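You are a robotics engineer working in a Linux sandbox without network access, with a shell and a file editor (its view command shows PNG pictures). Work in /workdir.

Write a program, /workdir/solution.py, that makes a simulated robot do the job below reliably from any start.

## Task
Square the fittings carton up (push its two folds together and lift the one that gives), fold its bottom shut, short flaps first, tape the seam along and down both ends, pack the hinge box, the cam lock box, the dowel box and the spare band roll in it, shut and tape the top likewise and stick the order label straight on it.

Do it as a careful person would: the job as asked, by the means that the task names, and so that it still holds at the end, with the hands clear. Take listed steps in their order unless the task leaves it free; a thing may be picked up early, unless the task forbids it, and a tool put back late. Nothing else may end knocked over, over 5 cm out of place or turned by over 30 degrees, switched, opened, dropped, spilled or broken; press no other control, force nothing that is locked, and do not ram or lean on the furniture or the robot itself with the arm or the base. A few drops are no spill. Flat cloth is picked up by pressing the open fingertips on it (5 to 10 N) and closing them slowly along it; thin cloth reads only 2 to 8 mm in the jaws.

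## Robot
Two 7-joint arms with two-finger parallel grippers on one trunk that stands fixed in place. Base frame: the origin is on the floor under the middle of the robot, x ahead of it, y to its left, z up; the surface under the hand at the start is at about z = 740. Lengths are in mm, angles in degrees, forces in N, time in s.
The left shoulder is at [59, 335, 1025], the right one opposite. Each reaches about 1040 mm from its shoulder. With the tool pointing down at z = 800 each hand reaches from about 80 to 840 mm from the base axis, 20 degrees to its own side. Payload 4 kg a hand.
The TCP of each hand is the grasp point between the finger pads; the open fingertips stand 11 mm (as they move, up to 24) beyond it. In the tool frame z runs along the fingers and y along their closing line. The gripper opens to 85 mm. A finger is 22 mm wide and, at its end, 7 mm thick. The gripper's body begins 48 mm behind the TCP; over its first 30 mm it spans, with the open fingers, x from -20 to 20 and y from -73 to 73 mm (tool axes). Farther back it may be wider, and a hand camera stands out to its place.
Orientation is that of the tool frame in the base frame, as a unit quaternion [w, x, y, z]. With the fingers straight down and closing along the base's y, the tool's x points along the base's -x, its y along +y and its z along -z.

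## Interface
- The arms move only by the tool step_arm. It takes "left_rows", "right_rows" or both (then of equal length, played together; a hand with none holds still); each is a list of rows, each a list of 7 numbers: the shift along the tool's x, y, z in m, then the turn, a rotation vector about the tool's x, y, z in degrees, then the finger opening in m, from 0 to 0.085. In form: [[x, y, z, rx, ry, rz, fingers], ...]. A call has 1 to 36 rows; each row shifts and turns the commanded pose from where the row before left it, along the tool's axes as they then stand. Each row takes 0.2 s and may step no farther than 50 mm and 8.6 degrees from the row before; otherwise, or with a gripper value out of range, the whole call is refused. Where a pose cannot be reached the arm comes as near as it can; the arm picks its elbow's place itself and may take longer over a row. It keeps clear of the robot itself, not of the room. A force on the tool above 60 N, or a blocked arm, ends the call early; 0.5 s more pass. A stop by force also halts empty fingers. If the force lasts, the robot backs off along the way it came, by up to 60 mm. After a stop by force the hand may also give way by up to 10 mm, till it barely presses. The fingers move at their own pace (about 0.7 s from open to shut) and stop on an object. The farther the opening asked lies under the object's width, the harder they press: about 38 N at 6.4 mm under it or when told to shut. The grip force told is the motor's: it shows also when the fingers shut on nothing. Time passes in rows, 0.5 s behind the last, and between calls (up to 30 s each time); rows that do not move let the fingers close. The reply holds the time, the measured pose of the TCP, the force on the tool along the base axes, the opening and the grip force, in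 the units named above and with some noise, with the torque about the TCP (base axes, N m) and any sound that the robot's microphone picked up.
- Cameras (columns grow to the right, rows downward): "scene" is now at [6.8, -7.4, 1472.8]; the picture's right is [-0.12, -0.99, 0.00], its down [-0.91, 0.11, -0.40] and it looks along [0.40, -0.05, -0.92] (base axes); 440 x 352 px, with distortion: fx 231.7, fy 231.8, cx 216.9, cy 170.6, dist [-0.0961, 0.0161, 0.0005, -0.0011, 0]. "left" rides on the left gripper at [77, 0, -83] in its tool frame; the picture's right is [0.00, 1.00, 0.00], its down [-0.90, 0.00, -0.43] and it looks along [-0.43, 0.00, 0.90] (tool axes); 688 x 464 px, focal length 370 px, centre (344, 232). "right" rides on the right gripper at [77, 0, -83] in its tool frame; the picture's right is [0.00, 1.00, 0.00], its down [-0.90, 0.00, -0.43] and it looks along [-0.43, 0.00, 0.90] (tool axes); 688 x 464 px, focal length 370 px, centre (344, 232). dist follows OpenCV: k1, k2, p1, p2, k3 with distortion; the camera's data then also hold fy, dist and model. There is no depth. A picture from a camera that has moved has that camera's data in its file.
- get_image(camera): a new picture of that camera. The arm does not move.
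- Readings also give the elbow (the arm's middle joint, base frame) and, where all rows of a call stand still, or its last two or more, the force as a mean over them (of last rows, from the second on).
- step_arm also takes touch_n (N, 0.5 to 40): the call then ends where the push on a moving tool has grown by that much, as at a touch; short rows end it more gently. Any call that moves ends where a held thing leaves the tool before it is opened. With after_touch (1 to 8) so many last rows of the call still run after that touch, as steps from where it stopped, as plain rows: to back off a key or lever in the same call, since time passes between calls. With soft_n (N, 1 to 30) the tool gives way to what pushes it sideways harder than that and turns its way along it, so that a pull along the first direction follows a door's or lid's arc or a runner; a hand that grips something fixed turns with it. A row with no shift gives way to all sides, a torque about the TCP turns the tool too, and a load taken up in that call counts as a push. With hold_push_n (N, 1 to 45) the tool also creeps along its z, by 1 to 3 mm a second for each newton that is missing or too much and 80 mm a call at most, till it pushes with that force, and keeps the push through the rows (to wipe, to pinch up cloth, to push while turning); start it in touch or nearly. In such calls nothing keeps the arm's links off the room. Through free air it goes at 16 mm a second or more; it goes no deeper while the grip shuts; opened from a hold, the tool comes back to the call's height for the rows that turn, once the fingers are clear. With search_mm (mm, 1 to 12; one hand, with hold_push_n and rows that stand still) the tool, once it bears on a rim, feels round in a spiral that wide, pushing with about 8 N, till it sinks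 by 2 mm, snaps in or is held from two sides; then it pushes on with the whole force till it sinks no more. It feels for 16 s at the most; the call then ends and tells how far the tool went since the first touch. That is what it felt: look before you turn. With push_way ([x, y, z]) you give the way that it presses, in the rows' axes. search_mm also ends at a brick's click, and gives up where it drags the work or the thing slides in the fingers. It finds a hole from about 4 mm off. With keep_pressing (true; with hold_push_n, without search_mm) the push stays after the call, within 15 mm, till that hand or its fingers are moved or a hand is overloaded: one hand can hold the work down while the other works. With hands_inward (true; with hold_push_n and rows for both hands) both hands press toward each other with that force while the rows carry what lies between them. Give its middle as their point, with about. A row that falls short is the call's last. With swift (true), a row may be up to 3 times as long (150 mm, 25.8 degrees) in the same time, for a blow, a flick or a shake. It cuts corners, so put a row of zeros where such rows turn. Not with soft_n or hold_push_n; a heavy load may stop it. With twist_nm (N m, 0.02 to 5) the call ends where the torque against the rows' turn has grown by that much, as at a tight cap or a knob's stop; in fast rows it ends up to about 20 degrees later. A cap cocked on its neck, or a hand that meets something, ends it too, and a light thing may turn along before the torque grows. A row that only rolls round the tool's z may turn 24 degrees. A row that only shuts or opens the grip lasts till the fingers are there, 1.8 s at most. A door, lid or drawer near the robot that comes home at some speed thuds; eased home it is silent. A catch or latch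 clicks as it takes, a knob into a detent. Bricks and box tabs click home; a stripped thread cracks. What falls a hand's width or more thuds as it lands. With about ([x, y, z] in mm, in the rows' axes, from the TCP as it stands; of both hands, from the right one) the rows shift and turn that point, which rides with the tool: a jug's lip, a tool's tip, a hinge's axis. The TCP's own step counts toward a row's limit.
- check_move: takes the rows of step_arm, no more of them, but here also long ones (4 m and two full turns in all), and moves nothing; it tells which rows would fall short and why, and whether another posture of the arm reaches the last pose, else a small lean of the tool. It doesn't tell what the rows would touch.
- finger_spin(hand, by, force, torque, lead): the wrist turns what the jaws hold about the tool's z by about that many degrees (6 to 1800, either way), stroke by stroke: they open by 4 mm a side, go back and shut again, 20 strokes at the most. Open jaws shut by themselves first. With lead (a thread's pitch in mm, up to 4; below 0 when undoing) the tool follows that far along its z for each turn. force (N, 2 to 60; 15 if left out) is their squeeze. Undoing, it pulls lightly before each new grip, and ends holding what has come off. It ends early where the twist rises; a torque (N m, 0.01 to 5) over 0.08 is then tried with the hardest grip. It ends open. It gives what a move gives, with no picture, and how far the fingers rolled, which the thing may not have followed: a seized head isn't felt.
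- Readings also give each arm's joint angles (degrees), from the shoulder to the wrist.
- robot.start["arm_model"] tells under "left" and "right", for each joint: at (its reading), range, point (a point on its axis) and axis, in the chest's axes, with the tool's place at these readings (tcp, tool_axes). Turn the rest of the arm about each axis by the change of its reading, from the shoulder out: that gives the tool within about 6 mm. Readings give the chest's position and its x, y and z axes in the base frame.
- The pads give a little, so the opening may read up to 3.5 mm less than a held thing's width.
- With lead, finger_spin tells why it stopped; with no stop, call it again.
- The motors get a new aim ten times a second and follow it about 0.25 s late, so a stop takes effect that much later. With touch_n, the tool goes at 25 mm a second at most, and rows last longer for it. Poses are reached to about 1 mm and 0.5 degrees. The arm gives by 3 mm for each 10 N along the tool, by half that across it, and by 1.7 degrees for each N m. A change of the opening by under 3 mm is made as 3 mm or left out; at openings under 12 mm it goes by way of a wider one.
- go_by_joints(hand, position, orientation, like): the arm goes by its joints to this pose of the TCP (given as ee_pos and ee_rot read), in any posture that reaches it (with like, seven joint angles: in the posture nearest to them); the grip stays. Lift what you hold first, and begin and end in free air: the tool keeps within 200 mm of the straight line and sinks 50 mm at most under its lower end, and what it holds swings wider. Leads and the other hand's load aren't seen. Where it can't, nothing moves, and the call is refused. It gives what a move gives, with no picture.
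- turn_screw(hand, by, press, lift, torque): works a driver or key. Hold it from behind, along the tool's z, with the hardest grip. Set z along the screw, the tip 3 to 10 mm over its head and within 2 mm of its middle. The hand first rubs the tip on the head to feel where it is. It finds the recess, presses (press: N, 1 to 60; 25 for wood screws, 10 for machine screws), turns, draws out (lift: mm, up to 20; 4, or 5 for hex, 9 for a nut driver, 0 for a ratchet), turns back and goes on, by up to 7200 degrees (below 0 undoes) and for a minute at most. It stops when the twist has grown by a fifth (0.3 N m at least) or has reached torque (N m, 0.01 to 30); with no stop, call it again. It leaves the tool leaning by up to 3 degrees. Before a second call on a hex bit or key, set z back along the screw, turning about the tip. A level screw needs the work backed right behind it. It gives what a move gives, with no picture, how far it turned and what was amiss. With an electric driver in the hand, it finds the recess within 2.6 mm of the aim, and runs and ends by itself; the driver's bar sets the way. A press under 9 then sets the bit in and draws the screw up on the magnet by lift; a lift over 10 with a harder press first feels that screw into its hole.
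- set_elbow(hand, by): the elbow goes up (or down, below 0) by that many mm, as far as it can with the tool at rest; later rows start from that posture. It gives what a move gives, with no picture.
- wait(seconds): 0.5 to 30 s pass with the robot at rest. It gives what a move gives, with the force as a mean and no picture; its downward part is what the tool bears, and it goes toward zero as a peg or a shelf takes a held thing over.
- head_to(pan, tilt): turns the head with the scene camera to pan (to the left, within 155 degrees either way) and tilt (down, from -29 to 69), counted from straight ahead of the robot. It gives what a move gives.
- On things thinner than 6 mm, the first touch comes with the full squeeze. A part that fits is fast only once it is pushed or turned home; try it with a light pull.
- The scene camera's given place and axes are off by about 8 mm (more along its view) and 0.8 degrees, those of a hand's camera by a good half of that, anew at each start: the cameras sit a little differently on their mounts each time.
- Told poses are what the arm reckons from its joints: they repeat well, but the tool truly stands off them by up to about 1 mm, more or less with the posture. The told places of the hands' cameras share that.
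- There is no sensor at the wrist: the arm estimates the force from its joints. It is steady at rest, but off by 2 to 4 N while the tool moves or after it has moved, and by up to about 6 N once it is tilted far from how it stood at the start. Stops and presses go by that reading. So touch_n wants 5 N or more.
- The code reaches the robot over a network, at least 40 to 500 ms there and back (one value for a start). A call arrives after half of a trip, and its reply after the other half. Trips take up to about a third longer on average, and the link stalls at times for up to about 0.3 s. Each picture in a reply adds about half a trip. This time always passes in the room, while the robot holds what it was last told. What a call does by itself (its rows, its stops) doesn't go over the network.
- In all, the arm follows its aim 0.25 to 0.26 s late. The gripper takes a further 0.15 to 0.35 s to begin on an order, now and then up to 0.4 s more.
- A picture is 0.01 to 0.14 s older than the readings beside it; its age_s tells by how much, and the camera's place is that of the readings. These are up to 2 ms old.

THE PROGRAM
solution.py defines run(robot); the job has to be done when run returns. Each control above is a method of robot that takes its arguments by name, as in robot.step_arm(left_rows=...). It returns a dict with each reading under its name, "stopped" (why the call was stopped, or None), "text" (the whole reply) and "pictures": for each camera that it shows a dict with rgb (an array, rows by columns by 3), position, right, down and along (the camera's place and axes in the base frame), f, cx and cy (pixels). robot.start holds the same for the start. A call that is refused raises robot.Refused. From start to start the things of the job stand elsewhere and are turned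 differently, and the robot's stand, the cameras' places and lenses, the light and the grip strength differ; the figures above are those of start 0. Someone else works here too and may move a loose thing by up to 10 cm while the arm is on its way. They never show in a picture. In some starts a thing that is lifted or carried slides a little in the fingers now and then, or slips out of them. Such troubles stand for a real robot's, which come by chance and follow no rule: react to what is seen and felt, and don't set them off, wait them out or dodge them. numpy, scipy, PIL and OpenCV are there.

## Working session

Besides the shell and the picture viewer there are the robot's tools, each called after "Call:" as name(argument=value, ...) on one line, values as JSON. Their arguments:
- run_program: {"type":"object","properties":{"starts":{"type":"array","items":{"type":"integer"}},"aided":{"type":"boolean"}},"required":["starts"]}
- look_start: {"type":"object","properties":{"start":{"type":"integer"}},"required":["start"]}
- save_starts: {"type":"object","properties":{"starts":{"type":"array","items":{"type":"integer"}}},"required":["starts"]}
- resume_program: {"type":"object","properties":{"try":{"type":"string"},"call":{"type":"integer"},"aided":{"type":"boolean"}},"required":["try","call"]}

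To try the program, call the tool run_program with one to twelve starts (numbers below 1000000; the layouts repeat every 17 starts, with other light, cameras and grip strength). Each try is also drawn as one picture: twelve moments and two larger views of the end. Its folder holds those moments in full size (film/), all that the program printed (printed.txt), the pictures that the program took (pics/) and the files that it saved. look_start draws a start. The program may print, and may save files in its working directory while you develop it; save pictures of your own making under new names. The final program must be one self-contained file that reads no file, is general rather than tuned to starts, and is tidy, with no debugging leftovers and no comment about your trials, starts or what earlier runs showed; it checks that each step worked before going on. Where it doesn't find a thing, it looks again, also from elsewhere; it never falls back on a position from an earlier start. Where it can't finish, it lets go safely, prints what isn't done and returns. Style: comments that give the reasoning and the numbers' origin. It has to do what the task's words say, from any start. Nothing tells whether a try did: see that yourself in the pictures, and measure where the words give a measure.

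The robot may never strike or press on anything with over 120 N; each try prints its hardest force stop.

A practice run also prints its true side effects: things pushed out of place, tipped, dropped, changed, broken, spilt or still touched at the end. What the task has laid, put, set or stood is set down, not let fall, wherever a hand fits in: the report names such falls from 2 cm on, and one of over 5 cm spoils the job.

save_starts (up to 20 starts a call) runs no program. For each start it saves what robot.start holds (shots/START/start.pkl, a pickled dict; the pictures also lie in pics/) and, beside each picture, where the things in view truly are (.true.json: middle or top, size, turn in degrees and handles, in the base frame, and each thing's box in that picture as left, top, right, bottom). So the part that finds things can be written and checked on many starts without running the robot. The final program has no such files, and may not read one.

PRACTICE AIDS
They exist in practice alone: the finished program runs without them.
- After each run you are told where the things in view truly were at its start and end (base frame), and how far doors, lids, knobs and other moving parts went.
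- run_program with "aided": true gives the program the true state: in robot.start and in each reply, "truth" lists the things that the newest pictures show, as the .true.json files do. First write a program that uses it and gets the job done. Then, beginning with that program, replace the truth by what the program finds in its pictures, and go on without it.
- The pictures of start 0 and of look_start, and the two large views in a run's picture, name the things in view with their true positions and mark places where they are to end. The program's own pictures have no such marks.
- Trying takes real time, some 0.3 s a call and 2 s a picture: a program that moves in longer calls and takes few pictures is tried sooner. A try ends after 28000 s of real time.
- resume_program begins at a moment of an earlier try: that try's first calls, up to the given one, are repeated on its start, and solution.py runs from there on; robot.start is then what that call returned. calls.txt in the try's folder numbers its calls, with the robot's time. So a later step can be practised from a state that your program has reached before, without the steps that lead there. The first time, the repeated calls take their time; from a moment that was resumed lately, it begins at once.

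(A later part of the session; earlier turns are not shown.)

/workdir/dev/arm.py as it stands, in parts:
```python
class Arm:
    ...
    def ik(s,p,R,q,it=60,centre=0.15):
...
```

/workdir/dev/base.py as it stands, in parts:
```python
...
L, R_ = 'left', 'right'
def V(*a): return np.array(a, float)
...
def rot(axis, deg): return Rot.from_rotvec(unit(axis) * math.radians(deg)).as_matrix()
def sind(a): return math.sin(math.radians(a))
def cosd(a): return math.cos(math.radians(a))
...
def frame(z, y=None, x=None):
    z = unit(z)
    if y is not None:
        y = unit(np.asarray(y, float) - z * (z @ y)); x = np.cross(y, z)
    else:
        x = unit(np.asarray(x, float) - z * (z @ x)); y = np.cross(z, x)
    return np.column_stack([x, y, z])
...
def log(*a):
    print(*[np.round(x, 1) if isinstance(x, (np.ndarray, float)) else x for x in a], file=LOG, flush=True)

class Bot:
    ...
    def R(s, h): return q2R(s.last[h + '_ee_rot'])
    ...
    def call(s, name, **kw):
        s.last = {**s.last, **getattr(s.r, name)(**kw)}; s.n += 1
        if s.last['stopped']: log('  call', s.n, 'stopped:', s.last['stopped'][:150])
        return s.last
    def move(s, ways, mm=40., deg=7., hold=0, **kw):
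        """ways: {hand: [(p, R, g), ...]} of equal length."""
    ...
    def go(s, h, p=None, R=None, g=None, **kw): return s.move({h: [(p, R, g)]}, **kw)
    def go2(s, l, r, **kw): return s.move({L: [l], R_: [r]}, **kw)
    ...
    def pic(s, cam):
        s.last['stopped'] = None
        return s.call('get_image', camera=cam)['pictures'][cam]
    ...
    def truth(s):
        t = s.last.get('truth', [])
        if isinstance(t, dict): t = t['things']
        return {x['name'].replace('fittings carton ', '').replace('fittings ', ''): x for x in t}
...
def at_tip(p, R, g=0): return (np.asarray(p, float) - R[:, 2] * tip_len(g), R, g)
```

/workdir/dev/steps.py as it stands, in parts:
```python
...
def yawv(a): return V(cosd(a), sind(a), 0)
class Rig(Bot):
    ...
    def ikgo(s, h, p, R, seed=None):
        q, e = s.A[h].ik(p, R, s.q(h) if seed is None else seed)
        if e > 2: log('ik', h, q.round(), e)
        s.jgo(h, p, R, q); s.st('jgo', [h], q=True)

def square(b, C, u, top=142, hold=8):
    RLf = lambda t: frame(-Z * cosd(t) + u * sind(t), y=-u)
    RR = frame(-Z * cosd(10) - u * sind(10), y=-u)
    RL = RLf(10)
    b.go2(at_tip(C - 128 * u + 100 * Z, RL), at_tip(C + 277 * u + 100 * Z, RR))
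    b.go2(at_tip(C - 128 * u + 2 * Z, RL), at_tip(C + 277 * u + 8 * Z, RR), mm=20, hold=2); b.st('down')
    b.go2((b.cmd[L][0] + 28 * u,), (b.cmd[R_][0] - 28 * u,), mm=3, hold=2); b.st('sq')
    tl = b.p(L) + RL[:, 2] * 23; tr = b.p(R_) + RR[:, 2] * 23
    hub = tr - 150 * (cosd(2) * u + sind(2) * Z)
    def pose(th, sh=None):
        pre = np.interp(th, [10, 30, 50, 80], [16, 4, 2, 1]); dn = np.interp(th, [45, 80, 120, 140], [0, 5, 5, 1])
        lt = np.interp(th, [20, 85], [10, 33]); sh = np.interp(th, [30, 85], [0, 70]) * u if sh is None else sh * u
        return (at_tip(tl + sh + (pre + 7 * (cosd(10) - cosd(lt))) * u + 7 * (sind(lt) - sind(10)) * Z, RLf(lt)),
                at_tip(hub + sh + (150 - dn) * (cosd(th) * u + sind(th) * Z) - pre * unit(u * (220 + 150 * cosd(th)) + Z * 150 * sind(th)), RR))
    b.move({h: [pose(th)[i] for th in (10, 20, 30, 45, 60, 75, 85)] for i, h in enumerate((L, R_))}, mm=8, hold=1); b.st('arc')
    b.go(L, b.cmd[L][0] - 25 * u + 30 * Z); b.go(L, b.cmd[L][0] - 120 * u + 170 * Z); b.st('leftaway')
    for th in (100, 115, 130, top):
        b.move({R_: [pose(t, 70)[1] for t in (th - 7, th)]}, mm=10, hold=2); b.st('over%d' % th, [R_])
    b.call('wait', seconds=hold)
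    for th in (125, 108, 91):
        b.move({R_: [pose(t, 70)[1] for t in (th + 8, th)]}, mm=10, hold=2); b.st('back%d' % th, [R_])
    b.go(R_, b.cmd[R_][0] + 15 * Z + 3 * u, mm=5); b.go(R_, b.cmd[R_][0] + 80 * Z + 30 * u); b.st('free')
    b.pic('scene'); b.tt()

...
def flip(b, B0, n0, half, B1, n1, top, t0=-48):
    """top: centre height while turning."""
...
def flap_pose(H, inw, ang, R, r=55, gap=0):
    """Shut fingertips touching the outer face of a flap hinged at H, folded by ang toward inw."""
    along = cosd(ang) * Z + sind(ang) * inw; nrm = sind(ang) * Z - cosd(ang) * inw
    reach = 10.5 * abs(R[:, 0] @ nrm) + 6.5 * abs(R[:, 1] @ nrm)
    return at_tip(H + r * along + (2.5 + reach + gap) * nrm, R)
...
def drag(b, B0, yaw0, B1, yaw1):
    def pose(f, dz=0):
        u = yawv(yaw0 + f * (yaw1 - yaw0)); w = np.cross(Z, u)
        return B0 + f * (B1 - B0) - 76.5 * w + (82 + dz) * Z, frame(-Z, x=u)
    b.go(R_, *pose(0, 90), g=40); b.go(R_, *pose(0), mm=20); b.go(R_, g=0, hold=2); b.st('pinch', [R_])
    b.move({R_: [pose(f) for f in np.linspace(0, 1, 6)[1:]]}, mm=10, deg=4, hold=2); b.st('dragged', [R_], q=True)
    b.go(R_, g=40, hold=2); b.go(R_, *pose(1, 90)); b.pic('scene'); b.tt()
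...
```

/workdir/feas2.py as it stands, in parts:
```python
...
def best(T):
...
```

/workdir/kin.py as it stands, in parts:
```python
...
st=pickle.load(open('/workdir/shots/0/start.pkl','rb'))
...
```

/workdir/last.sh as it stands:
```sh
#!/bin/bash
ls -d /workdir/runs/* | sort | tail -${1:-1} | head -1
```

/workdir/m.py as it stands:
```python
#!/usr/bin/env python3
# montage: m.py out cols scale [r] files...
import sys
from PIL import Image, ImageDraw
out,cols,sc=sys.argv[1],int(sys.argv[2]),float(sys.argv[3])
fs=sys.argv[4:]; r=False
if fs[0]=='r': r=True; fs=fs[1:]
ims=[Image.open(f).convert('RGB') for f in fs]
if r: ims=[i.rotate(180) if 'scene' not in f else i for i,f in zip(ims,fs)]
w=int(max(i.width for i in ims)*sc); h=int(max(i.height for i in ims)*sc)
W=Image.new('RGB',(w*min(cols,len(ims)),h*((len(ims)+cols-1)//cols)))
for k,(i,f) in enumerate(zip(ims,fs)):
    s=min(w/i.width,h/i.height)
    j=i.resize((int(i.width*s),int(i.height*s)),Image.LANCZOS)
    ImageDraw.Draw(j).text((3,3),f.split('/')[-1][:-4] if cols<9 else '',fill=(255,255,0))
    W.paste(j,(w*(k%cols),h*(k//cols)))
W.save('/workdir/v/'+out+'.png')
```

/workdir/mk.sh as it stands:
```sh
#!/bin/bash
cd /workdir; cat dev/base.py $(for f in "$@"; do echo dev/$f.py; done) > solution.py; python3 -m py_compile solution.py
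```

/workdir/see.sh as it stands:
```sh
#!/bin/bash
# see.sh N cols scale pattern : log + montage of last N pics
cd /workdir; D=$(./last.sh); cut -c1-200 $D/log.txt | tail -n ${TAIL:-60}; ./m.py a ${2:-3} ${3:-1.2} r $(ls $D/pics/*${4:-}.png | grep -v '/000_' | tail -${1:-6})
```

```bash
cd /workdir
cat >> dev/steps.py <<'EOF'

def close_long(b, B, u):
    w = np.cross(Z, u); top = B + 48 * Z
    RL = frame(-Z * cosd(8) - w * sind(8), x=-w)
    RR = frame(-Z * cosd(35) + w * sind(35), x=-w)
    HR, HL = top - 76.5 * w - 0 * u, top + 76.5 * w
    PR = lambda a, gap=0: flap_pose(HR, w, a, RR, r=45, gap=gap)
    p = at_tip(top + 25 * w + 130 * Z, RL, 85)
    b.ikgo(L, *p[:2], V(-14, 18, -32, 83, 9, 82, 80))
    b.go2(p, (PR(0, 50)[0] + 60 * Z, RR, 0))
    b.go2(at_tip(top + 25 * w + 30 * Z, RL, 85), PR(0, 15)); b.pic('left')
    b.go(L, *at_tip(top + 25 * w - 9 * Z, RL, 85), mm=8, hold=2); b.st('shortdown', q=True)
    for seq in ((0, 15, 30), (45, 60), (75,), (90,), (97,)):
        b.move({R_: [PR(a) for a in seq]}, mm=8, hold=2); b.st('fold%d' % seq[-1])
    b.pic('left')
    b.go(L, *at_tip(top + 25 * w + 100 * Z, RL, 85)); b.st('leftup')
    RL = frame(-Z * cosd(20) - w * sind(20), x=-w)
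    PL = lambda a, gap=0, r=50: flap_pose(HL - 70 * u, -w, a, RL, r=r, gap=gap)
    b.go(L, PL(0, 25)[0] + 60 * Z, RL, 0); b.go(L, *PL(0, 15))
    for seq in ((0, 15, 30), (45, 60), (75,), (90,), (95,)):
        b.move({L: [PL(a) for a in seq]}, mm=8, hold=2); b.st('fold%d' % seq[-1])
    b.pic('left')
EOF
cat > dev/e1.py <<'EOF'
def run(robot):
    b = Rig(robot)
    B = V(589, 101, 864)
    close_long(b, B, yawv(-20))
    b.call('wait', seconds=10)
    for k, v in b.truth().items(): log(k, v.get('centre'), v.get('pivot'), v.get('now'))
EOF
./mk.sh arm steps e1
```

```text
(no output)
```

Call:
resume_program(try="019_start10", call=50, aided=true)

```text
start 10: the program crashed; ended at 131 s after 1 calls; force stops 0; side effects: none; picture: runs/020_start10/film.png
truly, at the start (base frame, mm): fittings carton middle [565.0, 115.0, 742.0], turned -90.0 degrees; hinge box middle [520.0, 476.0, 757.0], turned -166.0 degrees; fittings carton inside top [523.0, 115.0, 818.0], turned -90.0 degrees; cam lock box middle [757.0, 216.0, 755.0], turned 80.0 degrees; dowel box middle [703.0, 437.0, 756.0], turned 179.0 degrees; spare band roll middle [425.0, 279.0, 751.0], turned -145.0 degrees; order label middle [602.0, -400.0, 815.0], turned -90.0 degrees; fittings carton back bottom flap middle [479.0, -35.0, 751.0], turned to 0.0 degrees (shut 90.0, open 0.0); fittings carton back wall middle [565.0, -35.0, 751.0], turned to 178.0 degrees (shut 90.0, open 0.0); fittings carton left bottom flap middle [483.0, 150.0, 748.0], turned to 0.0 degrees (shut 90.0, open 0.0); red tape gun middle [588.0, -245.0, 769.0], turned 0.0 degrees; fittings carton back top flap middle [651.0, -35.0, 751.0], turned to 0.0 degrees (shut 90.0, open 0.0); fittings carton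 left wall middle [565.0, 150.0, 748.0], turned to 2.0 degrees (shut 90.0, open 0.0); fittings carton front bottom flap middle [479.0, 115.0, 742.0], turned to 0.0 degrees (shut 90.0, open 0.0); fittings carton left top flap middle [647.0, 150.0, 748.0], turned to 0.0 degrees (shut 90.0, open 0.0); fittings carton front top flap middle [651.0, 115.0, 742.0], turned to 0.0 degrees (shut 90.0, open 0.0)
truly, at the end (base frame, mm): fittings carton middle [562.0, 29.0, 864.0], turned -20.0 degrees; hinge box middle [520.0, 476.0, 757.0], turned -166.0 degrees; fittings carton inside top [589.0, 101.0, 906.0], turned -20.0 degrees; cam lock box middle [757.0, 216.0, 755.0], turned 80.0 degrees; dowel box middle [703.0, 437.0, 756.0], turned 179.0 degrees; spare band roll middle [425.0, 279.0, 751.0], turned -145.0 degrees; order label middle [602.0, -400.0, 815.0], turned -90.0 degrees; fittings carton front bottom flap middle [562.0, 29.0, 950.0], turned to 0.1 degrees (shut 90.0, open 0.0); fittings carton left bottom flap middle [521.0, 124.0, 915.0], turned to 79.6 degrees (shut 90.0, open 0.0); fittings carton right bottom flap middle [662.0, 76.0, 917.0], turned to 76.1 degrees (shut 90.0, open 0.0); fittings carton back bottom flap middle [621.0, 171.0, 950.0], turned to 0.0 degrees (shut 90.0, open 0.0); fittings carton left wall middle [487.0, 139.0, 864.0], turned to 87.4 degrees (shut 90.0, open 0.0); fittings carton right wall middle [697.0, 62.0, 864.0], turned to 87.4 degrees (shut 90.0, open 0.0); fittings carton back wall middle [621.0, 171.0, 864.0], turned to 92.6 degrees (shut 90.0, open 0.0); fittings carton front top flap middle [562.0, 30.0, 778.0], turned to 0.8 degrees (shut 90.0, open 0.0); fittings carton left top flap middle [487.0, 139.0, 782.0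], turned to -0.0 degrees (shut 90.0, open 0.0)
truly, parts that move: fittings carton back bottom flap turns from 90 (shut) to 0 (open) degrees: 0 at the start, 0 to 0 on the way, 0 at the end; fittings carton back wall turns from 90 (shut) to 0 (open) degrees: 178 at the start, 91.2 to 178 on the way, 92.6 at the end; fittings carton left bottom flap turns from 90 (shut) to 0 (open) degrees: 0 at the start, 0 to 79.6 on the way, 79.6 at the end; fittings carton back top flap turns from 90 (shut) to 0 (open) degrees: 0 at the start, 0 to 0.1 on the way, 0.1 at the end; fittings carton left wall turns from 90 (shut) to 0 (open) degrees: 2 at the start, 2 to 88.8 on the way, 87.4 at the end; fittings carton front bottom flap turns from 90 (shut) to 0 (open) degrees: 0 at the start, -0.2 to 0.1 on the way, 0.1 at the end; fittings carton left top flap turns from 90 (shut) to 0 (open) degrees: 0 at the start, 0 to 0 on the way, -0 at the end; fittings carton front top flap turns from 90 (shut) to 0 (open) degrees: 0 at the start, 0 to 0.8 on the way, 0.8 at the end
Traceback (most recent call last):
  File "solution.py", line 264, in run
    close_long(b, B, yawv(-20))
    ~~~~~~~~~~^^^^^^^^^^^^^^^^^
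  File "solution.py", line 247, in close_long
    b.ikgo(L, *p[:2], V(-14, 18, -32, 83, 9, 82, 80))
    ~~~~~~^^^^^^^^^^^^^^^^^^^^^^^^^^^^^^^^^^^^^^^^^^^
  File "solution.py", line 148, in ikgo
    s.jgo(h, p, R, q); s.st('jgo', [h], q=True)
    ~~~~~^^^^^^^^^^^^
  File "solution.py", line 77, in jgo
    s.call('go_by_joints', hand=h, position=[float(v) for v in p], orientation=R2q(R), **kw)
    ~~~~~~^^^^^^^^^^^^^^^^^^^^^^^^^^^^^^^^^^^^^^^^^^^^^^^^^^^^^^^^^^^^^^^^^^^^^^^^^^^^^^^^^^
  File "solution.py", line 43, in call
    s.last = {**s.last, **getattr(s.r, name)(**kw)}; s.n += 1
                          ~~~~~~~~~~~~~~~~~~^^^^^^
Refused: it found no way there; nothing moved
```

```bash
cd /workdir; TAIL=40 ./see.sh 3 3 0.8 left | grep -v 'None None'; tail -1 $(./last.sh)/calls.txt
```

```text
50 130.9 s get_imagels: cannot access '/workdir/runs/020_start10/pics/*left.png': No such file or directory
Traceback (most recent call last):
  File "/workdir/./m.py", line 10, in <module>
    w=int(max(i.width for i in ims)*sc); h=int(max(i.height for i in ims)*sc)
          ~~~^^^^^^^^^^^^^^^^^^^^^^
ValueError: max() iterable argument is empty
```

View /workdir/v/a.png

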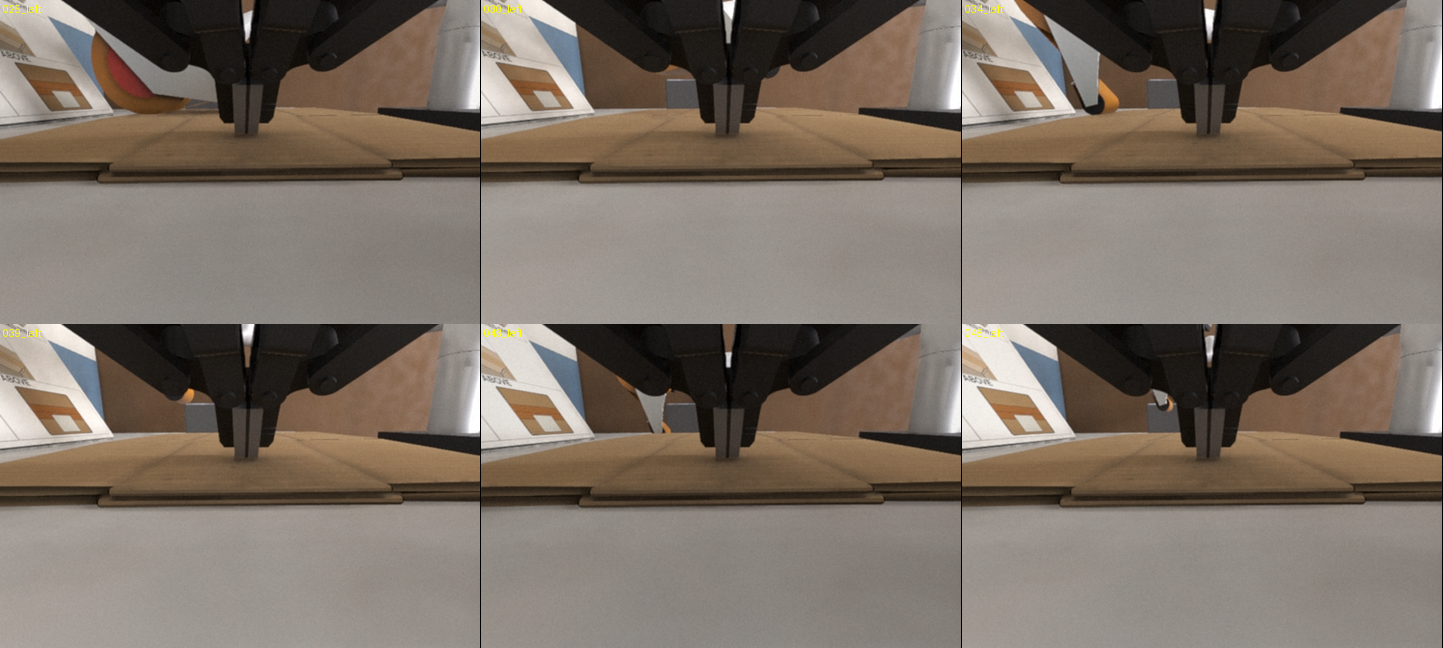

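```bash
cd /workdir; python3 - <<'EOF'
s=open('dev/steps.py').read()
s=s.replace('''
def square(b''','''    def sweep(s, h, p, R):
        """Waypoints to (p, R), rolling the way round that the wrist can follow."""
        p0, R0 = s.cmd[h]; ax = np.cross(R0[:, 2], R[:, 2])
        tilt = ax / max(np.linalg.norm(ax), 1e-9) * math.atan2(np.linalg.norm(ax), R0[:, 2] @ R[:, 2])
        M = (Rot.from_rotvec(tilt).as_matrix() @ R0).T @ R
        roll = math.degrees(math.atan2(M[1, 0], M[0, 0])); best = None
        for r in (roll, roll - math.copysign(360, roll)):
            way = [(p0 + f * (p - p0), Rot.from_rotvec(f * tilt).as_matrix() @ R0 @ rot(Z, f * r)) for f in np.linspace(0, 1, 9)[1:]]
            q, cost = s.q(h), abs(r) / 100
            for pose in way:
                q1, e = s.A[h].ik(*pose, q, 16); cost += e; q = q1
            cost += max(0, abs(q[6]) - 150) / 5
            if best is None or cost < best[0]: best = cost, way
        if best[0] > 10: log('sweep cost', h, best[0])
        return best[1]
    def fly(s, **to):
        ways = {h: [w + tuple(t[2:]) for w in s.sweep(h, *t[:2])] for h, t in to.items()}
        return s.move(ways, mm=48, deg=8.4, hold=1)

def square(b''',1)
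s=s.replace('''    b.ikgo(L, *p[:2], V(-14, 18, -32, 83, 9, 82, 80))
    b.go2(p, (PR(0, 50)[0] + 60 * Z, RR, 0))
''','''    b.fly(right=(PR(0, 60)[0] + 80 * Z, RR, 0))
    b.fly(left=p); b.st('flown', q=True)
''')
open('dev/steps.py','w').write(s)
EOF
./mk.sh arm steps e1; cat > lg.sh <<'EOF'
#!/bin/bash
cd /workdir; D=$(./last.sh); cut -c1-${W:-200} $D/log.txt | grep -v 'None None' | tail -n ${1:-60}; tail -n 8 $D/printed.txt; tail -1 $D/calls.txt
EOF
chmod +x lg.sh
```

```text
(no output)
```

Call:
resume_program(try="019_start10", call=50, aided=true)

```text
start 10: the program ran to its end; ended at 178 s after 21 calls; force stops 0; side effects: pk carton left bottom is still touched; picture: runs/021_start10/film.png
truly, at the start (base frame, mm): fittings carton middle [565.0, 115.0, 742.0], turned -90.0 degrees; hinge box middle [520.0, 476.0, 757.0], turned -166.0 degrees; fittings carton inside top [523.0, 115.0, 818.0], turned -90.0 degrees; cam lock box middle [757.0, 216.0, 755.0], turned 80.0 degrees; dowel box middle [703.0, 437.0, 756.0], turned 179.0 degrees; spare band roll middle [425.0, 279.0, 751.0], turned -145.0 degrees; order label middle [602.0, -400.0, 815.0], turned -90.0 degrees; fittings carton back bottom flap middle [479.0, -35.0, 751.0], turned to 0.0 degrees (shut 90.0, open 0.0); fittings carton back wall middle [565.0, -35.0, 751.0], turned to 178.0 degrees (shut 90.0, open 0.0); fittings carton left bottom flap middle [483.0, 150.0, 748.0], turned to 0.0 degrees (shut 90.0, open 0.0); red tape gun middle [588.0, -245.0, 769.0], turned 0.0 degrees; fittings carton back top flap middle [651.0, -35.0, 751.0], turned to 0.0 degrees (shut 90.0, open 0.0); fittings carton left wall middle [565.0, 150.0, 748.0], turned to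 2.0 degrees (shut 90.0, open 0.0); fittings carton front bottom flap middle [479.0, 115.0, 742.0], turned to 0.0 degrees (shut 90.0, open 0.0); fittings carton left top flap middle [647.0, 150.0, 748.0], turned to 0.0 degrees (shut 90.0, open 0.0); fittings carton front top flap middle [651.0, 115.0, 742.0], turned to 0.0 degrees (shut 90.0, open 0.0)
truly, at the end (base frame, mm): fittings carton middle [582.0, 86.0, 864.0], turned -25.0 degrees; hinge box middle [520.0, 476.0, 757.0], turned -166.0 degrees; fittings carton inside top [615.0, 156.0, 906.0], turned -25.0 degrees; cam lock box middle [761.0, 223.0, 755.0], turned 77.0 degrees; dowel box middle [703.0, 437.0, 756.0], turned 179.0 degrees; spare band roll middle [425.0, 279.0, 751.0], turned -145.0 degrees; order label middle [602.0, -400.0, 815.0], turned -90.0 degrees; fittings carton front bottom flap middle [583.0, 87.0, 950.0], turned to 1.5 degrees (shut 90.0, open 0.0); fittings carton left bottom flap middle [548.0, 186.0, 909.0], turned to 89.3 degrees (shut 90.0, open 0.0); fittings carton left wall middle [514.0, 203.0, 864.0], turned to 89.3 degrees (shut 90.0, open 0.0); fittings carton right bottom flap middle [683.0, 124.0, 917.0], turned to 76.2 degrees (shut 90.0, open 0.0); fittings carton back bottom flap middle [648.0, 225.0, 950.0], turned to 0.0 degrees (shut 90.0, open 0.0); fittings carton back wall middle [648.0, 225.0, 864.0], turned to 90.7 degrees (shut 90.0, open 0.0); fittings carton left top flap middle [514.0, 203.0, 782.0], turned to -0.0 degrees (shut 90.0, open 0.0); fittings carton right wall middle [717.0, 109.0, 864.0], turned to 89.3 degrees (shut 90.0, open 0.0); fittings carton front top flap middle [582.0, 86.0, 778.0], turned to 0.1 degrees (shut 90.0, open 0.0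)
truly, parts that move: fittings carton back bottom flap turns from 90 (shut) to 0 (open) degrees: 0 at the start, 0 to 0 on the way, 0 at the end; fittings carton back wall turns from 90 (shut) to 0 (open) degrees: 178 at the start, 90 to 178 on the way, 90.7 at the end; fittings carton left bottom flap turns from 90 (shut) to 0 (open) degrees: 0 at the start, 0 to 98.1 on the way, 89.3 at the end; fittings carton back top flap turns from 90 (shut) to 0 (open) degrees: 0 at the start, 0 to 3.8 on the way, 1.4 at the end; fittings carton left wall turns from 90 (shut) to 0 (open) degrees: 2 at the start, 2 to 90 on the way, 89.3 at the end; fittings carton front bottom flap turns from 90 (shut) to 0 (open) degrees: 0 at the start, 0 to 3.8 on the way, 1.5 at the end; fittings carton left top flap turns from 90 (shut) to 0 (open) degrees: 0 at the start, 0 to 0 on the way, -0 at the end; fittings carton front top flap turns from 90 (shut) to 0 (open) degrees: 0 at the start, -0.1 to 0.8 on the way, 0.1 at the end
```

```bash
cd /workdir; ./lg.sh
```

```text
2 flown l[598 125 1052] e[-1 -1 -0] F[-2 1 2] q[-0 45 -46 50 23 93 77] r[534 -51 1056] e[-0 -1 0] F[1 -0 -0] q[-11 23 -38 92 -16 46 -123] | 562,29,864 y-20 t90 W 87 87 92 B 79 76 0 0 T . . 0 0
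5 shortdown l[598 126 913] e[-0 0 0] F[-2 -1 2] q[-4 50 -45 68 27 73 74] r[549 -8 977] e[-0 -1 1] F[1 0 0] q[-4 32 -36 95 -11 33 -126] | 562,29,864 y-20 t90 W 87 87 92 B 98 96 0 0 T 0 . 0 0
6 fold30 l[598 126 914] e[0 0 0] F[-2 0 2] r[564 32 974] e[-0 -0 1] F[0 -1 0] | 570,53,864 y-21 t90 W 87 87 92 B 97 96 3 0 T 0 . 0 3
7 fold60 l[598 126 914] e[-0 0 0] F[-2 0 2] r[571 51 957] e[0 -1 1] F[1 -2 1] | 577,74,864 y-21 t90 W 88 88 91 B 97 96 2 0 T 0 . 0 2
8 fold75 l[598 126 914] e[0 0 0] F[-2 0 2] r[572 55 949] e[-0 -1 1] F[-0 -3 1] | 579,79,864 y-22 t90 W 88 88 91 B 97 96 2 0 T 0 . 0 3
9 fold90 l[598 126 914] e[-0 0 0] F[-3 -0 2] r[574 58 940] e[0 -1 1] F[1 -2 1] | 580,82,864 y-23 t90 W 88 88 91 B 97 96 1 0 T 0 . 0 3
10 fold97 l[598 126 913] e[0 1 0] F[-2 0 1] r[574 59 936] e[-0 -1 1] F[0 -3 1] | 580,83,864 y-23 t90 W 88 88 91 B 97 97 1 0 T 0 . 0 3
  call 12 stopped: stopped in row 3 (left hand): the arm was blocked (hand on the other arm); the commanded pose is now the measured one
12 leftup l[590 132 933] e[0 0 0] F[-2 1 -2] r[580 59 954] e[0 0 0] F[1 -2 -1] | 583,85,864 y-25 t90 W 90 90 90 B 79 82 1 0 T 0 . 0 1
15 fold30 l[546 188 981] e[-0 -0 -0] F[-2 0 0] r[580 59 954] e[1 0 1] F[2 -2 -0] | 582,86,864 y-25 t90 W 89 89 90 B 79 76 1 0 T 0 0 0 .
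16 fold60 l[537 165 962] e[-1 -1 0] F[-0 -0 -0] r[580 59 954] e[1 0 1] F[1 -2 -0] | 582,86,864 y-25 t90 W 89 89 90 B 79 76 1 0 T 0 . 0 1
17 fold75 l[535 159 950] e[-1 -1 1] F[-1 1 1] r[580 59 954] e[1 0 1] F[1 -2 -0] | 582,86,864 y-25 t90 W 89 89 90 B 79 76 1 0 T 0 . 0 1
18 fold90 l[535 157 940] e[-0 -0 1] F[-2 0 0] r[580 59 954] e[1 0 1] F[1 -2 -1] | 582,86,864 y-25 t90 W 89 89 90 B 84 76 1 0 T 0 . 0 1
19 fold95 l[534 156 936] e[-1 -1 0] F[-1 -1 0] r[580 59 954] e[1 0 1] F[2 -2 -1] | 582,86,864 y-25 t90 W 89 89 90 B 89 76 1 0 T 0 . 0 1
front bottom flap [583.0, 87.0, 950.0] [582.0, 86.0, 912.0] 1.5
left bottom flap [548.0, 186.0, 909.0] [514.0, 203.0, 908.0] 89.3
left wall [514.0, 203.0, 864.0] [548.0, 270.0, 864.0] 89.3
right bottom flap [683.0, 124.0, 917.0] [717.0, 109.0, 908.0] 76.2
back bottom flap [648.0, 225.0, 950.0] [648.0, 225.0, 912.0] 0.0
back wall [648.0, 225.0, 864.0] [747.0, 177.0, 864.0] 90.7
left top flap [514.0, 203.0, 782.0] [514.0, 203.0, 820.0] -0.0
right wall [717.0, 109.0, 864.0] [683.0, 42.0, 864.0] 89.3
front top flap [582.0, 86.0, 778.0] [582.0, 86.0, 816.0] 0.1
71 177.5 s wait
```

```bash
cd /workdir
cat > dev/e1.py <<'EOF'
def run(robot):
    b = Rig(robot)
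    B = V(539.5, 76, 864); u = -Y
    Hs = {L: (B + 44.5 * Z - 111.5 * u, u), R_: (B + 44.5 * Z + 111.5 * u, -u)}
    Rs = {h: frame(-Z * cosd(10) + Hs[h][1] * sind(10), x=-Hs[h][1]) for h in Hs}
    P = lambda h, a, gap=0: flap_pose(*Hs[h], a, Rs[h], gap=gap)
    b.go2(*[(P(h, 0, 30)[0] + 60 * Z, Rs[h], 0) for h in Hs]); b.go2(*[P(h, 0, 15) for h in Hs])
    b.move({h: [P(h, a) for a in (0, 15, 30, 45, 60)] for h in Hs}, mm=8)
    for top, hold in ((120, 0), (120, 10), (120, 30), (120, 60), (133, 0), (133, 30), (133, 60), (148, 0), (148, 10), (165, 0)):
        b.move({h: [P(h, a) for a in np.linspace(70, top, 6)] for h in Hs}, mm=10, hold=2); b.st('fold%d' % top, [])
        for k in range(0, hold, 30): b.call('wait', seconds=min(30, hold))
        b.st('  held%d' % hold)
        b.move({h: [P(h, a) for a in np.linspace(top, 60, 6)] for h in Hs}, mm=10, hold=5); b.st('     rest', [])
EOF
./mk.sh arm steps e1
```

```text
(no output)
```

Call:
resume_program(try="017_start10", call=29, aided=true)

```text
start 10: the program ran to its end; ended at 367 s after 31 calls; force stops 0; side effects: none; picture: runs/022_start10/film.png
truly, at the start (base frame, mm): fittings carton middle [565.0, 115.0, 742.0], turned -90.0 degrees; hinge box middle [520.0, 476.0, 757.0], turned -166.0 degrees; fittings carton inside top [523.0, 115.0, 818.0], turned -90.0 degrees; cam lock box middle [757.0, 216.0, 755.0], turned 80.0 degrees; dowel box middle [703.0, 437.0, 756.0], turned 179.0 degrees; spare band roll middle [425.0, 279.0, 751.0], turned -145.0 degrees; order label middle [602.0, -400.0, 815.0], turned -90.0 degrees; fittings carton back bottom flap middle [479.0, -35.0, 751.0], turned to 0.0 degrees (shut 90.0, open 0.0); fittings carton back wall middle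 [565.0, -35.0, 751.0], turned to 178.0 degrees (shut 90.0, open 0.0); fittings carton left bottom flap middle [483.0, 150.0, 748.0], turned to 0.0 degrees (shut 90.0, open 0.0); red tape gun middle [588.0, -245.0, 769.0], turned 0.0 degrees; fittings carton back top flap middle [651.0, -35.0, 751.0], turned to 0.0 degrees (shut 90.0, open 0.0); fittings carton left wall middle [565.0, 150.0, 748.0], turned to 2.0 degrees (shut 90.0, open 0.0); fittings carton front bottom flap middle [479.0, 115.0, 742.0], turned to 0.0 degrees (shut 90.0, open 0.0); fittings carton left top flap middle [647.0, 150.0, 748.0], turned to 0.0 degrees (shut 90.0, open 0.0); fittings carton front top flap middle [651.0, 115.0, 742.0], turned to 0.0 degrees (shut 90.0, open 0.0)
truly, at the end (base frame, mm): fittings carton middle [462.0, 77.0, 864.0], turned -88.0 degrees; hinge box middle [520.0, 476.0, 757.0], turned -166.0 degrees; fittings carton inside top [539.0, 79.0, 906.0], turned -88.0 degrees; dowel box middle [703.0, 437.0, 756.0], turned 179.0 degrees; spare band roll middle [425.0, 279.0, 751.0], turned -145.0 degrees; order label middle [602.0, -400.0, 815.0], turned -90.0 degrees; fittings carton left bottom flap middle [535.0, 149.0, 905.0], turned to 94.2 degrees (shut 90.0, open 0.0); fittings carton right bottom flap middle [542.0, 2.0, 905.0], turned to 94.3 degrees (shut 90.0, open 0.0); fittings carton back bottom flap middle [616.0, 75.0, 950.0], turned to 0.0 degrees (shut 90.0, open 0.0); fittings carton front bottom flap middle [462.0, 77.0, 950.0], turned to 0.0 degrees (shut 90.0, open 0.0); fittings carton left wall middle [536.0, 187.0, 864.0], turned to 87.6 degrees (shut 90.0, open 0.0); fittings carton right wall middle [542.0, -36.0, 864.0], turned to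 87.6 degrees (shut 90.0, open 0.0); fittings carton back wall middle [616.0, 75.0, 864.0], turned to 92.4 degrees (shut 90.0, open 0.0); fittings carton left top flap middle [536.0, 187.0, 782.0], turned to -0.0 degrees (shut 90.0, open 0.0); fittings carton right top flap middle [542.0, -36.0, 782.0], turned to 0.0 degrees (shut 90.0, open 0.0); fittings carton back top flap middle [615.0, 75.0, 778.0], turned to 0.5 degrees (shut 90.0, open 0.0)
truly, parts that move: fittings carton back bottom flap turns from 90 (shut) to 0 (open) degrees: 0 at the start, 0 to 0 on the way, 0 at the end; fittings carton back wall turns from 90 (shut) to 0 (open) degrees: 178 at the start, 90.8 to 178 on the way, 92.4 at the end; fittings carton left bottom flap turns from 90 (shut) to 0 (open) degrees: 0 at the start, 0 to 164.1 on the way, 94.2 at the end; fittings carton back top flap turns from 90 (shut) to 0 (open) degrees: 0 at the start, 0 to 0.5 on the way, 0.5 at the end; fittings carton left wall turns from 90 (shut) to 0 (open) degrees: 2 at the start, 2 to 89.2 on the way, 87.6 at the end; fittings carton front bottom flap turns from 90 (shut) to 0 (open) degrees: 0 at the start, 0 to 0 on the way, 0 at the end; fittings carton left top flap turns from 90 (shut) to 0 (open) degrees: 0 at the start, 0 to 0 on the way, -0 at the end; fittings carton front top flap turns from 90 (shut) to 0 (open) degrees: 0 at the start, 0 to 0 on the way, 0 at the end
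```

```bash
cd /workdir; ./lg.sh | sed 's/ T 0.*//; s/[lr]\[[-0-9 ]*\] e/e/g; s/|.* W/W/'
```

```text
4 fold120 W 88 88 91 B 117 115 0 0
4   held0 e[0 -2 1] F[1 -0 3] e[-0 1 2] F[2 1 4] W 88 88 91 B 117 115 0 0
5      rest W 88 88 91 B 61 60 0 0
6 fold120 W 88 88 91 B 117 117 0 0
7   held10 e[0 -1 0] F[0 -0 4] e[-0 1 1] F[1 1 3] W 88 88 91 B 118 117 0 0
8      rest W 88 88 91 B 70 70 0 0
9 fold120 W 88 88 91 B 118 118 0 0
10   held30 e[0 -1 0] F[0 2 4] e[0 1 -0] F[1 2 3] W 88 88 91 B 118 118 0 0
11      rest W 88 88 91 B 71 70 0 0
12 fold120 W 88 88 91 B 118 118 0 0
14   held60 e[0 -1 0] F[-0 -2 4] e[0 1 -0] F[2 1 4] W 88 88 91 B 118 118 0 0
15      rest W 88 88 92 B 71 71 0 0
16 fold133 W 88 88 92 B 131 130 0 0
16   held0 e[0 -1 -0] F[-0 -5 2] e[-0 1 0] F[1 1 3] W 88 88 92 B 131 130 0 0
17      rest W 88 88 92 B 75 74 0 0
18 fold133 W 88 88 92 B 131 131 0 0
19   held30 e[0 -1 -0] F[-2 -2 4] e[-0 -0 -1] F[1 2 3] W 88 88 92 B 131 132 0 0
20      rest W 87 87 92 B 79 79 0 0
21 fold133 W 87 87 92 B 131 132 0 0
23   held60 e[0 -1 -0] F[-1 -2 3] e[0 -1 -1] F[1 2 3] W 87 87 92 B 131 132 0 0
24      rest W 87 87 92 B 79 80 0 0
25 fold148 W 87 87 92 B 146 146 0 0
25   held0 e[0 -1 -1] F[-1 -3 4] e[-0 -0 -1] F[1 2 1] W 87 87 92 B 146 146 0 0
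26      rest W 87 87 92 B 84 84 0 0
27 fold148 W 87 87 92 B 147 147 0 0
28   held10 e[0 -0 -1] F[-2 -2 3] e[0 -0 -1] F[2 2 1] W 87 87 92 B 147 147 0 0
29      rest W 87 87 92 B 89 89 0 0
30 fold165 W 87 87 92 B 164 164 0 0
30   held0 e[0 -0 -1] F[-3 -5 3] e[-0 -0 -1] F[2 3 1] W 87 87 92 B 164 164 0 0
31      rest W 87 87 92 B 94 94 0 0
60 366.5 s step_arm
```

```bash
cd /workdir
python3 - <<'EOF'
s=open('dev/steps.py').read()
s=s[:s.index('def close_long')]
s+='''def close_long(b, B, u):
    w = np.cross(Z, u); top = B + 48 * Z
    RL = frame(-Z * cosd(10) - w * sind(10), x=-w)
    RR = lambda t: frame(-Z * cosd(t) + w * sind(t), x=-w)
    HR, HL = top - 76.5 * w - 70 * u, top + 76.5 * w
    def edge(a, gap=0):
        pre = np.interp(a, [10, 35], [4.5, 1.5]) - gap
        return at_tip(HR + (75 - pre) * (cosd(a) * Z + sind(a) * w) + 1.5 * (sind(a) * Z - cosd(a) * w), RR(np.interp(a, [15, 45], [20, 40])))
    b.fly(right=(edge(0, 60)[0] - 60 * w, RR(20), 0))
    b.fly(left=at_tip(top + 30 * w + 130 * Z, RL, 85)); b.st('flown', q=True)
    b.go(L, *at_tip(top + 30 * w + 30 * Z, RL, 85)); b.pic('left')
    b.go(L, *at_tip(top + 30 * w - 6 * Z, RL, 85), mm=8, hold=2); b.st('shortdown')
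    b.go(R_, *edge(0, 20)); b.go(R_, *edge(0), mm=5, hold=2); b.st('edge')
    for seq in ((5, 10), (15, 20), (27, 35), (45,)):
        b.move({R_: [edge(a) for a in seq]}, mm=5, hold=2); b.st('fold%d' % seq[-1])
    for a, r in ((60, 60), (75, 52), (90, 45), (99, 45)):
        b.go(R_, *flap_pose(HR, w, a, RR(50), r=r), mm=6, hold=2); b.st('fold%d' % a)
    b.pic('left')
    b.go(L, *at_tip(top + 40 * w + 100 * Z, RL, 85)); b.st('leftup')
    RL = frame(-Z * cosd(30) - w * sind(30), x=-w)
    PL = lambda a, gap=0, r=50: flap_pose(HL + 20 * u, -w, a, RL, r=r, gap=gap)
    b.go(L, PL(0, 25)[0] + 60 * Z, RL, 0); b.go(L, *PL(0, 15))
    for seq in ((0, 15, 30), (45, 60), (75,), (90,), (99,)):
        b.move({L: [PL(a) for a in seq]}, mm=8, hold=2); b.st('fold%d' % seq[-1])
    b.pic('left')
    b.call('wait', seconds=10)
    b.go2((b.cmd[L][0] + 70 * Z + 40 * w,), (b.cmd[R_][0] + 70 * Z - 40 * w,), mm=10); b.pic('left'); b.st('rest')
'''
open('dev/steps.py','w').write(s)
EOF
cat > dev/e1.py <<'EOF'
def run(robot):
    b = Rig(robot)
    B = V(589, 101, 864)
    close_long(b, B, yawv(-20))
EOF
./mk.sh arm steps e1
```

```text
(no output)
```

Call:
resume_program(try="019_start10", call=50, aided=true)

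```text
start 10: the program ran to its end; ended at 190 s after 28 calls; force stops 0; side effects: none; picture: runs/023_start10/film.png
truly, at the start (base frame, mm): fittings carton middle [565.0, 115.0, 742.0], turned -90.0 degrees; hinge box middle [520.0, 476.0, 757.0], turned -166.0 degrees; fittings carton inside top [523.0, 115.0, 818.0], turned -90.0 degrees; cam lock box middle [757.0, 216.0, 755.0], turned 80.0 degrees; dowel box middle [703.0, 437.0, 756.0], turned 179.0 degrees; spare band roll middle [425.0, 279.0, 751.0], turned -145.0 degrees; order label middle [602.0, -400.0, 815.0], turned -90.0 degrees; fittings carton back bottom flap middle [479.0, -35.0, 751.0], turned to 0.0 degrees (shut 90.0, open 0.0); fittings carton back wall middle [565.0, -35.0, 751.0], turned to 178.0 degrees (shut 90.0, open 0.0); fittings carton left bottom flap middle [483.0, 150.0, 748.0], turned to 0.0 degrees (shut 90.0, open 0.0); red tape gun middle [588.0, -245.0, 769.0], turned 0.0 degrees; fittings carton back top flap middle [651.0, -35.0, 751.0], turned to 0.0 degrees (shut 90.0, open 0.0); fittings carton left wall middle [565.0, 150.0, 748.0], turned to 2.0 degrees (shut 90.0, open 0.0); fittings carton front bottom flap middle [479.0, 115.0, 742.0], turned to 0.0 degrees (shut 90.0, open 0.0); fittings carton left top flap middle [647.0, 150.0, 748.0], turned to 0.0 degrees (shut 90.0, open 0.0); fittings carton front top flap middle [651.0, 115.0, 742.0], turned to 0.0 degrees (shut 90.0, open 0.0)
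truly, at the end (base frame, mm): fittings carton middle [552.0, 19.0, 864.0], turned -28.0 degrees; hinge box middle [520.0, 476.0, 757.0], turned -166.0 degrees; cam lock box middle [757.0, 216.0, 755.0], turned 80.0 degrees; dowel box middle [703.0, 437.0, 756.0], turned 179.0 degrees; spare band roll middle [425.0, 279.0, 751.0], turned -145.0 degrees; order label middle [602.0, -400.0, 815.0], turned -90.0 degrees; fittings carton back bottom flap middle [605.0, 130.0, 935.0], turned to 52.9 degrees (shut 90.0, open 0.0); fittings carton front bottom flap middle [567.0, 46.0, 935.0], turned to 53.1 degrees (shut 90.0, open 0.0); fittings carton left bottom flap middle [522.0, 124.0, 909.0], turned to 88.7 degrees (shut 90.0, open 0.0); fittings carton back wall middle [619.0, 157.0, 864.0], turned to 87.8 degrees (shut 90.0, open 0.0); fittings carton right bottom flap middle [650.0, 52.0, 909.0], turned to 88.7 degrees (shut 90.0, open 0.0); fittings carton left wall middle [487.0, 141.0, 864.0], turned to 92.2 degrees (shut 90.0, open 0.0); fittings carton right wall middle [685.0, 36.0, 864.0], turned to 92.2 degrees (shut 90.0, open 0.0); fittings carton front top flap middle [553.0, 20.0, 778.0], turned to 1.9 degrees (shut 90.0, open 0.0); fittings carton left top flap middle [487.0, 141.0, 782.0], turned to -0.0 degrees (shut 90.0, open 0.0); carton leaflet middle [899.0, 20.0, 873.0], turned -90.0 degrees
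truly, parts that move: fittings carton back bottom flap turns from 90 (shut) to 0 (open) degrees: 0 at the start, 0 to 90.3 on the way, 52.9 at the end; fittings carton back wall turns from 90 (shut) to 0 (open) degrees: 178 at the start, 87.6 to 178 on the way, 87.8 at the end; fittings carton left bottom flap turns from 90 (shut) to 0 (open) degrees: 0 at the start, 0 to 95.8 on the way, 88.7 at the end; fittings carton back top flap turns from 90 (shut) to 0 (open) degrees: 0 at the start, 0 to 4.9 on the way, 0.8 at the end; fittings carton left wall turns from 90 (shut) to 0 (open) degrees: 2 at the start, 2 to 92.4 on the way, 92.2 at the end; fittings carton front bottom flap turns from 90 (shut) to 0 (open) degrees: 0 at the start, 0 to 90.5 on the way, 53.1 at the end; fittings carton left top flap turns from 90 (shut) to 0 (open) degrees: 0 at the start, 0 to 0 on the way, -0 at the end; fittings carton front top flap turns from 90 (shut) to 0 (open) degrees: 0 at the start, -2.1 to 2.8 on the way, 1.9 at the end
```

```bash
cd /workdir; ./lg.sh | sed 's/[lr]\[[-0-9 ]*\] e/e/g'
```

```text
2 flown e[0 0 -1] F[-2 1 2] q[-2 45 -47 50 22 93 78] e[-0 -0 0] F[1 -1 0] q[10 20 -29 84 -1 61 -145] | 562,29,864 y-20 t90 W 87 87 92 B 79 76 0 0 T 0 . . 0
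5 shortdown e[1 0 1] F[-2 -0 1] e[-0 -0 0] F[1 -1 0] | 562,29,864 y-20 t90 W 87 87 92 B 95 94 0 0 T 0 . 0 0
7 edge e[1 0 0] F[-1 -0 1] e[1 0 5] F[-0 -1 6] | 562,29,864 y-20 t90 W 87 87 92 B 95 94 1 0 T 0 . 0 0
8 fold10 e[0 0 0] F[-2 0 1] e[0 -1 5] F[-2 -2 6] | 562,30,864 y-20 t90 W 87 87 92 B 95 94 8 0 T 0 . 0 1
9 fold20 e[0 0 0] F[-2 0 1] e[1 -1 6] F[-1 -3 7] | 564,34,864 y-20 t90 W 87 87 92 B 95 94 14 0 T 0 . -2 4
10 fold35 e[0 -0 0] F[-2 -0 0] e[1 -1 6] F[1 -2 7] | 564,35,864 y-20 t90 W 87 87 92 B 95 94 29 0 T 0 . -2 4
11 fold45 e[0 0 0] F[-2 -0 1] e[1 -1 5] F[1 -2 5] | 564,35,864 y-20 t90 W 87 87 92 B 95 94 39 0 T 0 . -2 4
12 fold60 e[0 0 0] F[-2 0 1] e[1 -1 5] F[0 -2 7] | 565,35,864 y-20 t90 W 87 87 92 B 95 94 50 0 T 0 . -2 4
13 fold75 e[0 -0 0] F[-2 -1 1] e[2 -0 6] F[1 0 8] | 564,34,864 y-20 t90 W 87 87 92 B 95 94 64 0 T 0 . -1 3
14 fold90 e[0 -0 0] F[-2 -1 0] e[2 1 6] F[3 1 8] | 562,30,864 y-20 t90 W 87 87 92 B 95 94 80 0 T 0 . 2 0
15 fold99 e[0 -0 0] F[-2 -1 0] e[2 1 5] F[2 -1 7] | 562,30,864 y-20 t90 W 87 87 92 B 95 94 90 0 T 0 . 2 0
17 leftup e[0 -0 -0] F[-2 -1 1] e[2 0 5] F[2 -1 7] | 562,30,864 y-20 t90 W 87 87 92 B 89 89 90 0 T 0 . 2 0
20 fold30 e[2 3 1] F[-2 6 1] e[1 -2 5] F[0 -5 7] | 552,19,864 y-28 t90 W 92 92 87 B 90 90 90 12 T 0 . 2 0
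21 fold60 e[1 1 3] F[-2 2 5] e[2 -1 5] F[1 -4 7] | 552,18,864 y-28 t90 W 92 92 87 B 90 90 90 45 T 0 . 2 0
22 fold75 e[1 0 4] F[-2 1 6] e[2 -1 5] F[1 -4 6] | 552,18,864 y-28 t90 W 92 92 87 B 90 90 90 58 T 0 . 2 0
23 fold90 e[0 -0 7] F[-3 2 10] e[2 -1 5] F[2 -3 6] | 552,18,864 y-28 t90 W 92 92 87 B 90 90 90 74 T 0 . 2 0
24 fold99 e[0 -0 6] F[-4 2 10] e[2 -0 5] F[2 -3 6] | 552,19,864 y-28 t90 W 92 92 87 B 90 90 90 90 T 0 . 2 0
28 rest e[1 0 -0] F[-0 -1 0] e[1 -0 1] F[1 -1 -1] | 552,19,864 y-28 t90 W 92 92 87 B 88 88 53 52 T . . 1 0
78 189.6 s get_image
```

```bash
cd /workdir
cat >> dev/steps.py <<'EOF'

def gunpose(P, t, phi):
    gx = -Z * cosd(phi) - t * sind(phi); gy = -t * cosd(phi) + Z * sind(phi); gz = np.cross(gx, gy)
    return P - 183 * gx + 32 * gy + 8 * gz, frame(-gz, x=gx)
def pick_gun(b, H, gx):
    Rg = frame(-Z, x=gx)
    b.fly(right=(H + 250 * Z, Rg, 50)); b.go(R_, H + 60 * Z)
    b.go(R_, H + 8 * Z, mm=20); b.go(R_, g=0, hold=4)
    b.go(R_, H + 330 * Z, mm=25, hold=1)
EOF
cat > dev/e1.py <<'EOF'
def run(robot):
    b = Rig(robot)
    B = V(586, 88, 864); u = yawv(-28); w = np.cross(Z, u); top = B + 49.5 * Z
    b.go(R_, b.cmd[R_][0] + V(0, -120, 60))
    RL = frame(-Z * cosd(12) + u * sind(12), x=-u)
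    b.go(L, b.cmd[L][0] + V(0, 30, 60))
    b.fly(left=at_tip(top - 75 * u + 90 * Z, RL, 56)); b.st('l', q=True)
    b.go(L, *at_tip(top - 75 * u - 12 * Z, RL, 56), mm=8, hold=2); b.st('hold')
    pick_gun(b, V(495 + 51, -262, 769), X)
    t = -u
    p, R = gunpose(top + 165 * u + 30 * Z, t, 0)
    b.fly(right=(p, R)); b.st('gun', q=True); b.pic('scene'); b.pic('left'); log(b.truth().get('red tape gun'))
EOF
./mk.sh arm steps e1
```

```text
(no output)
```

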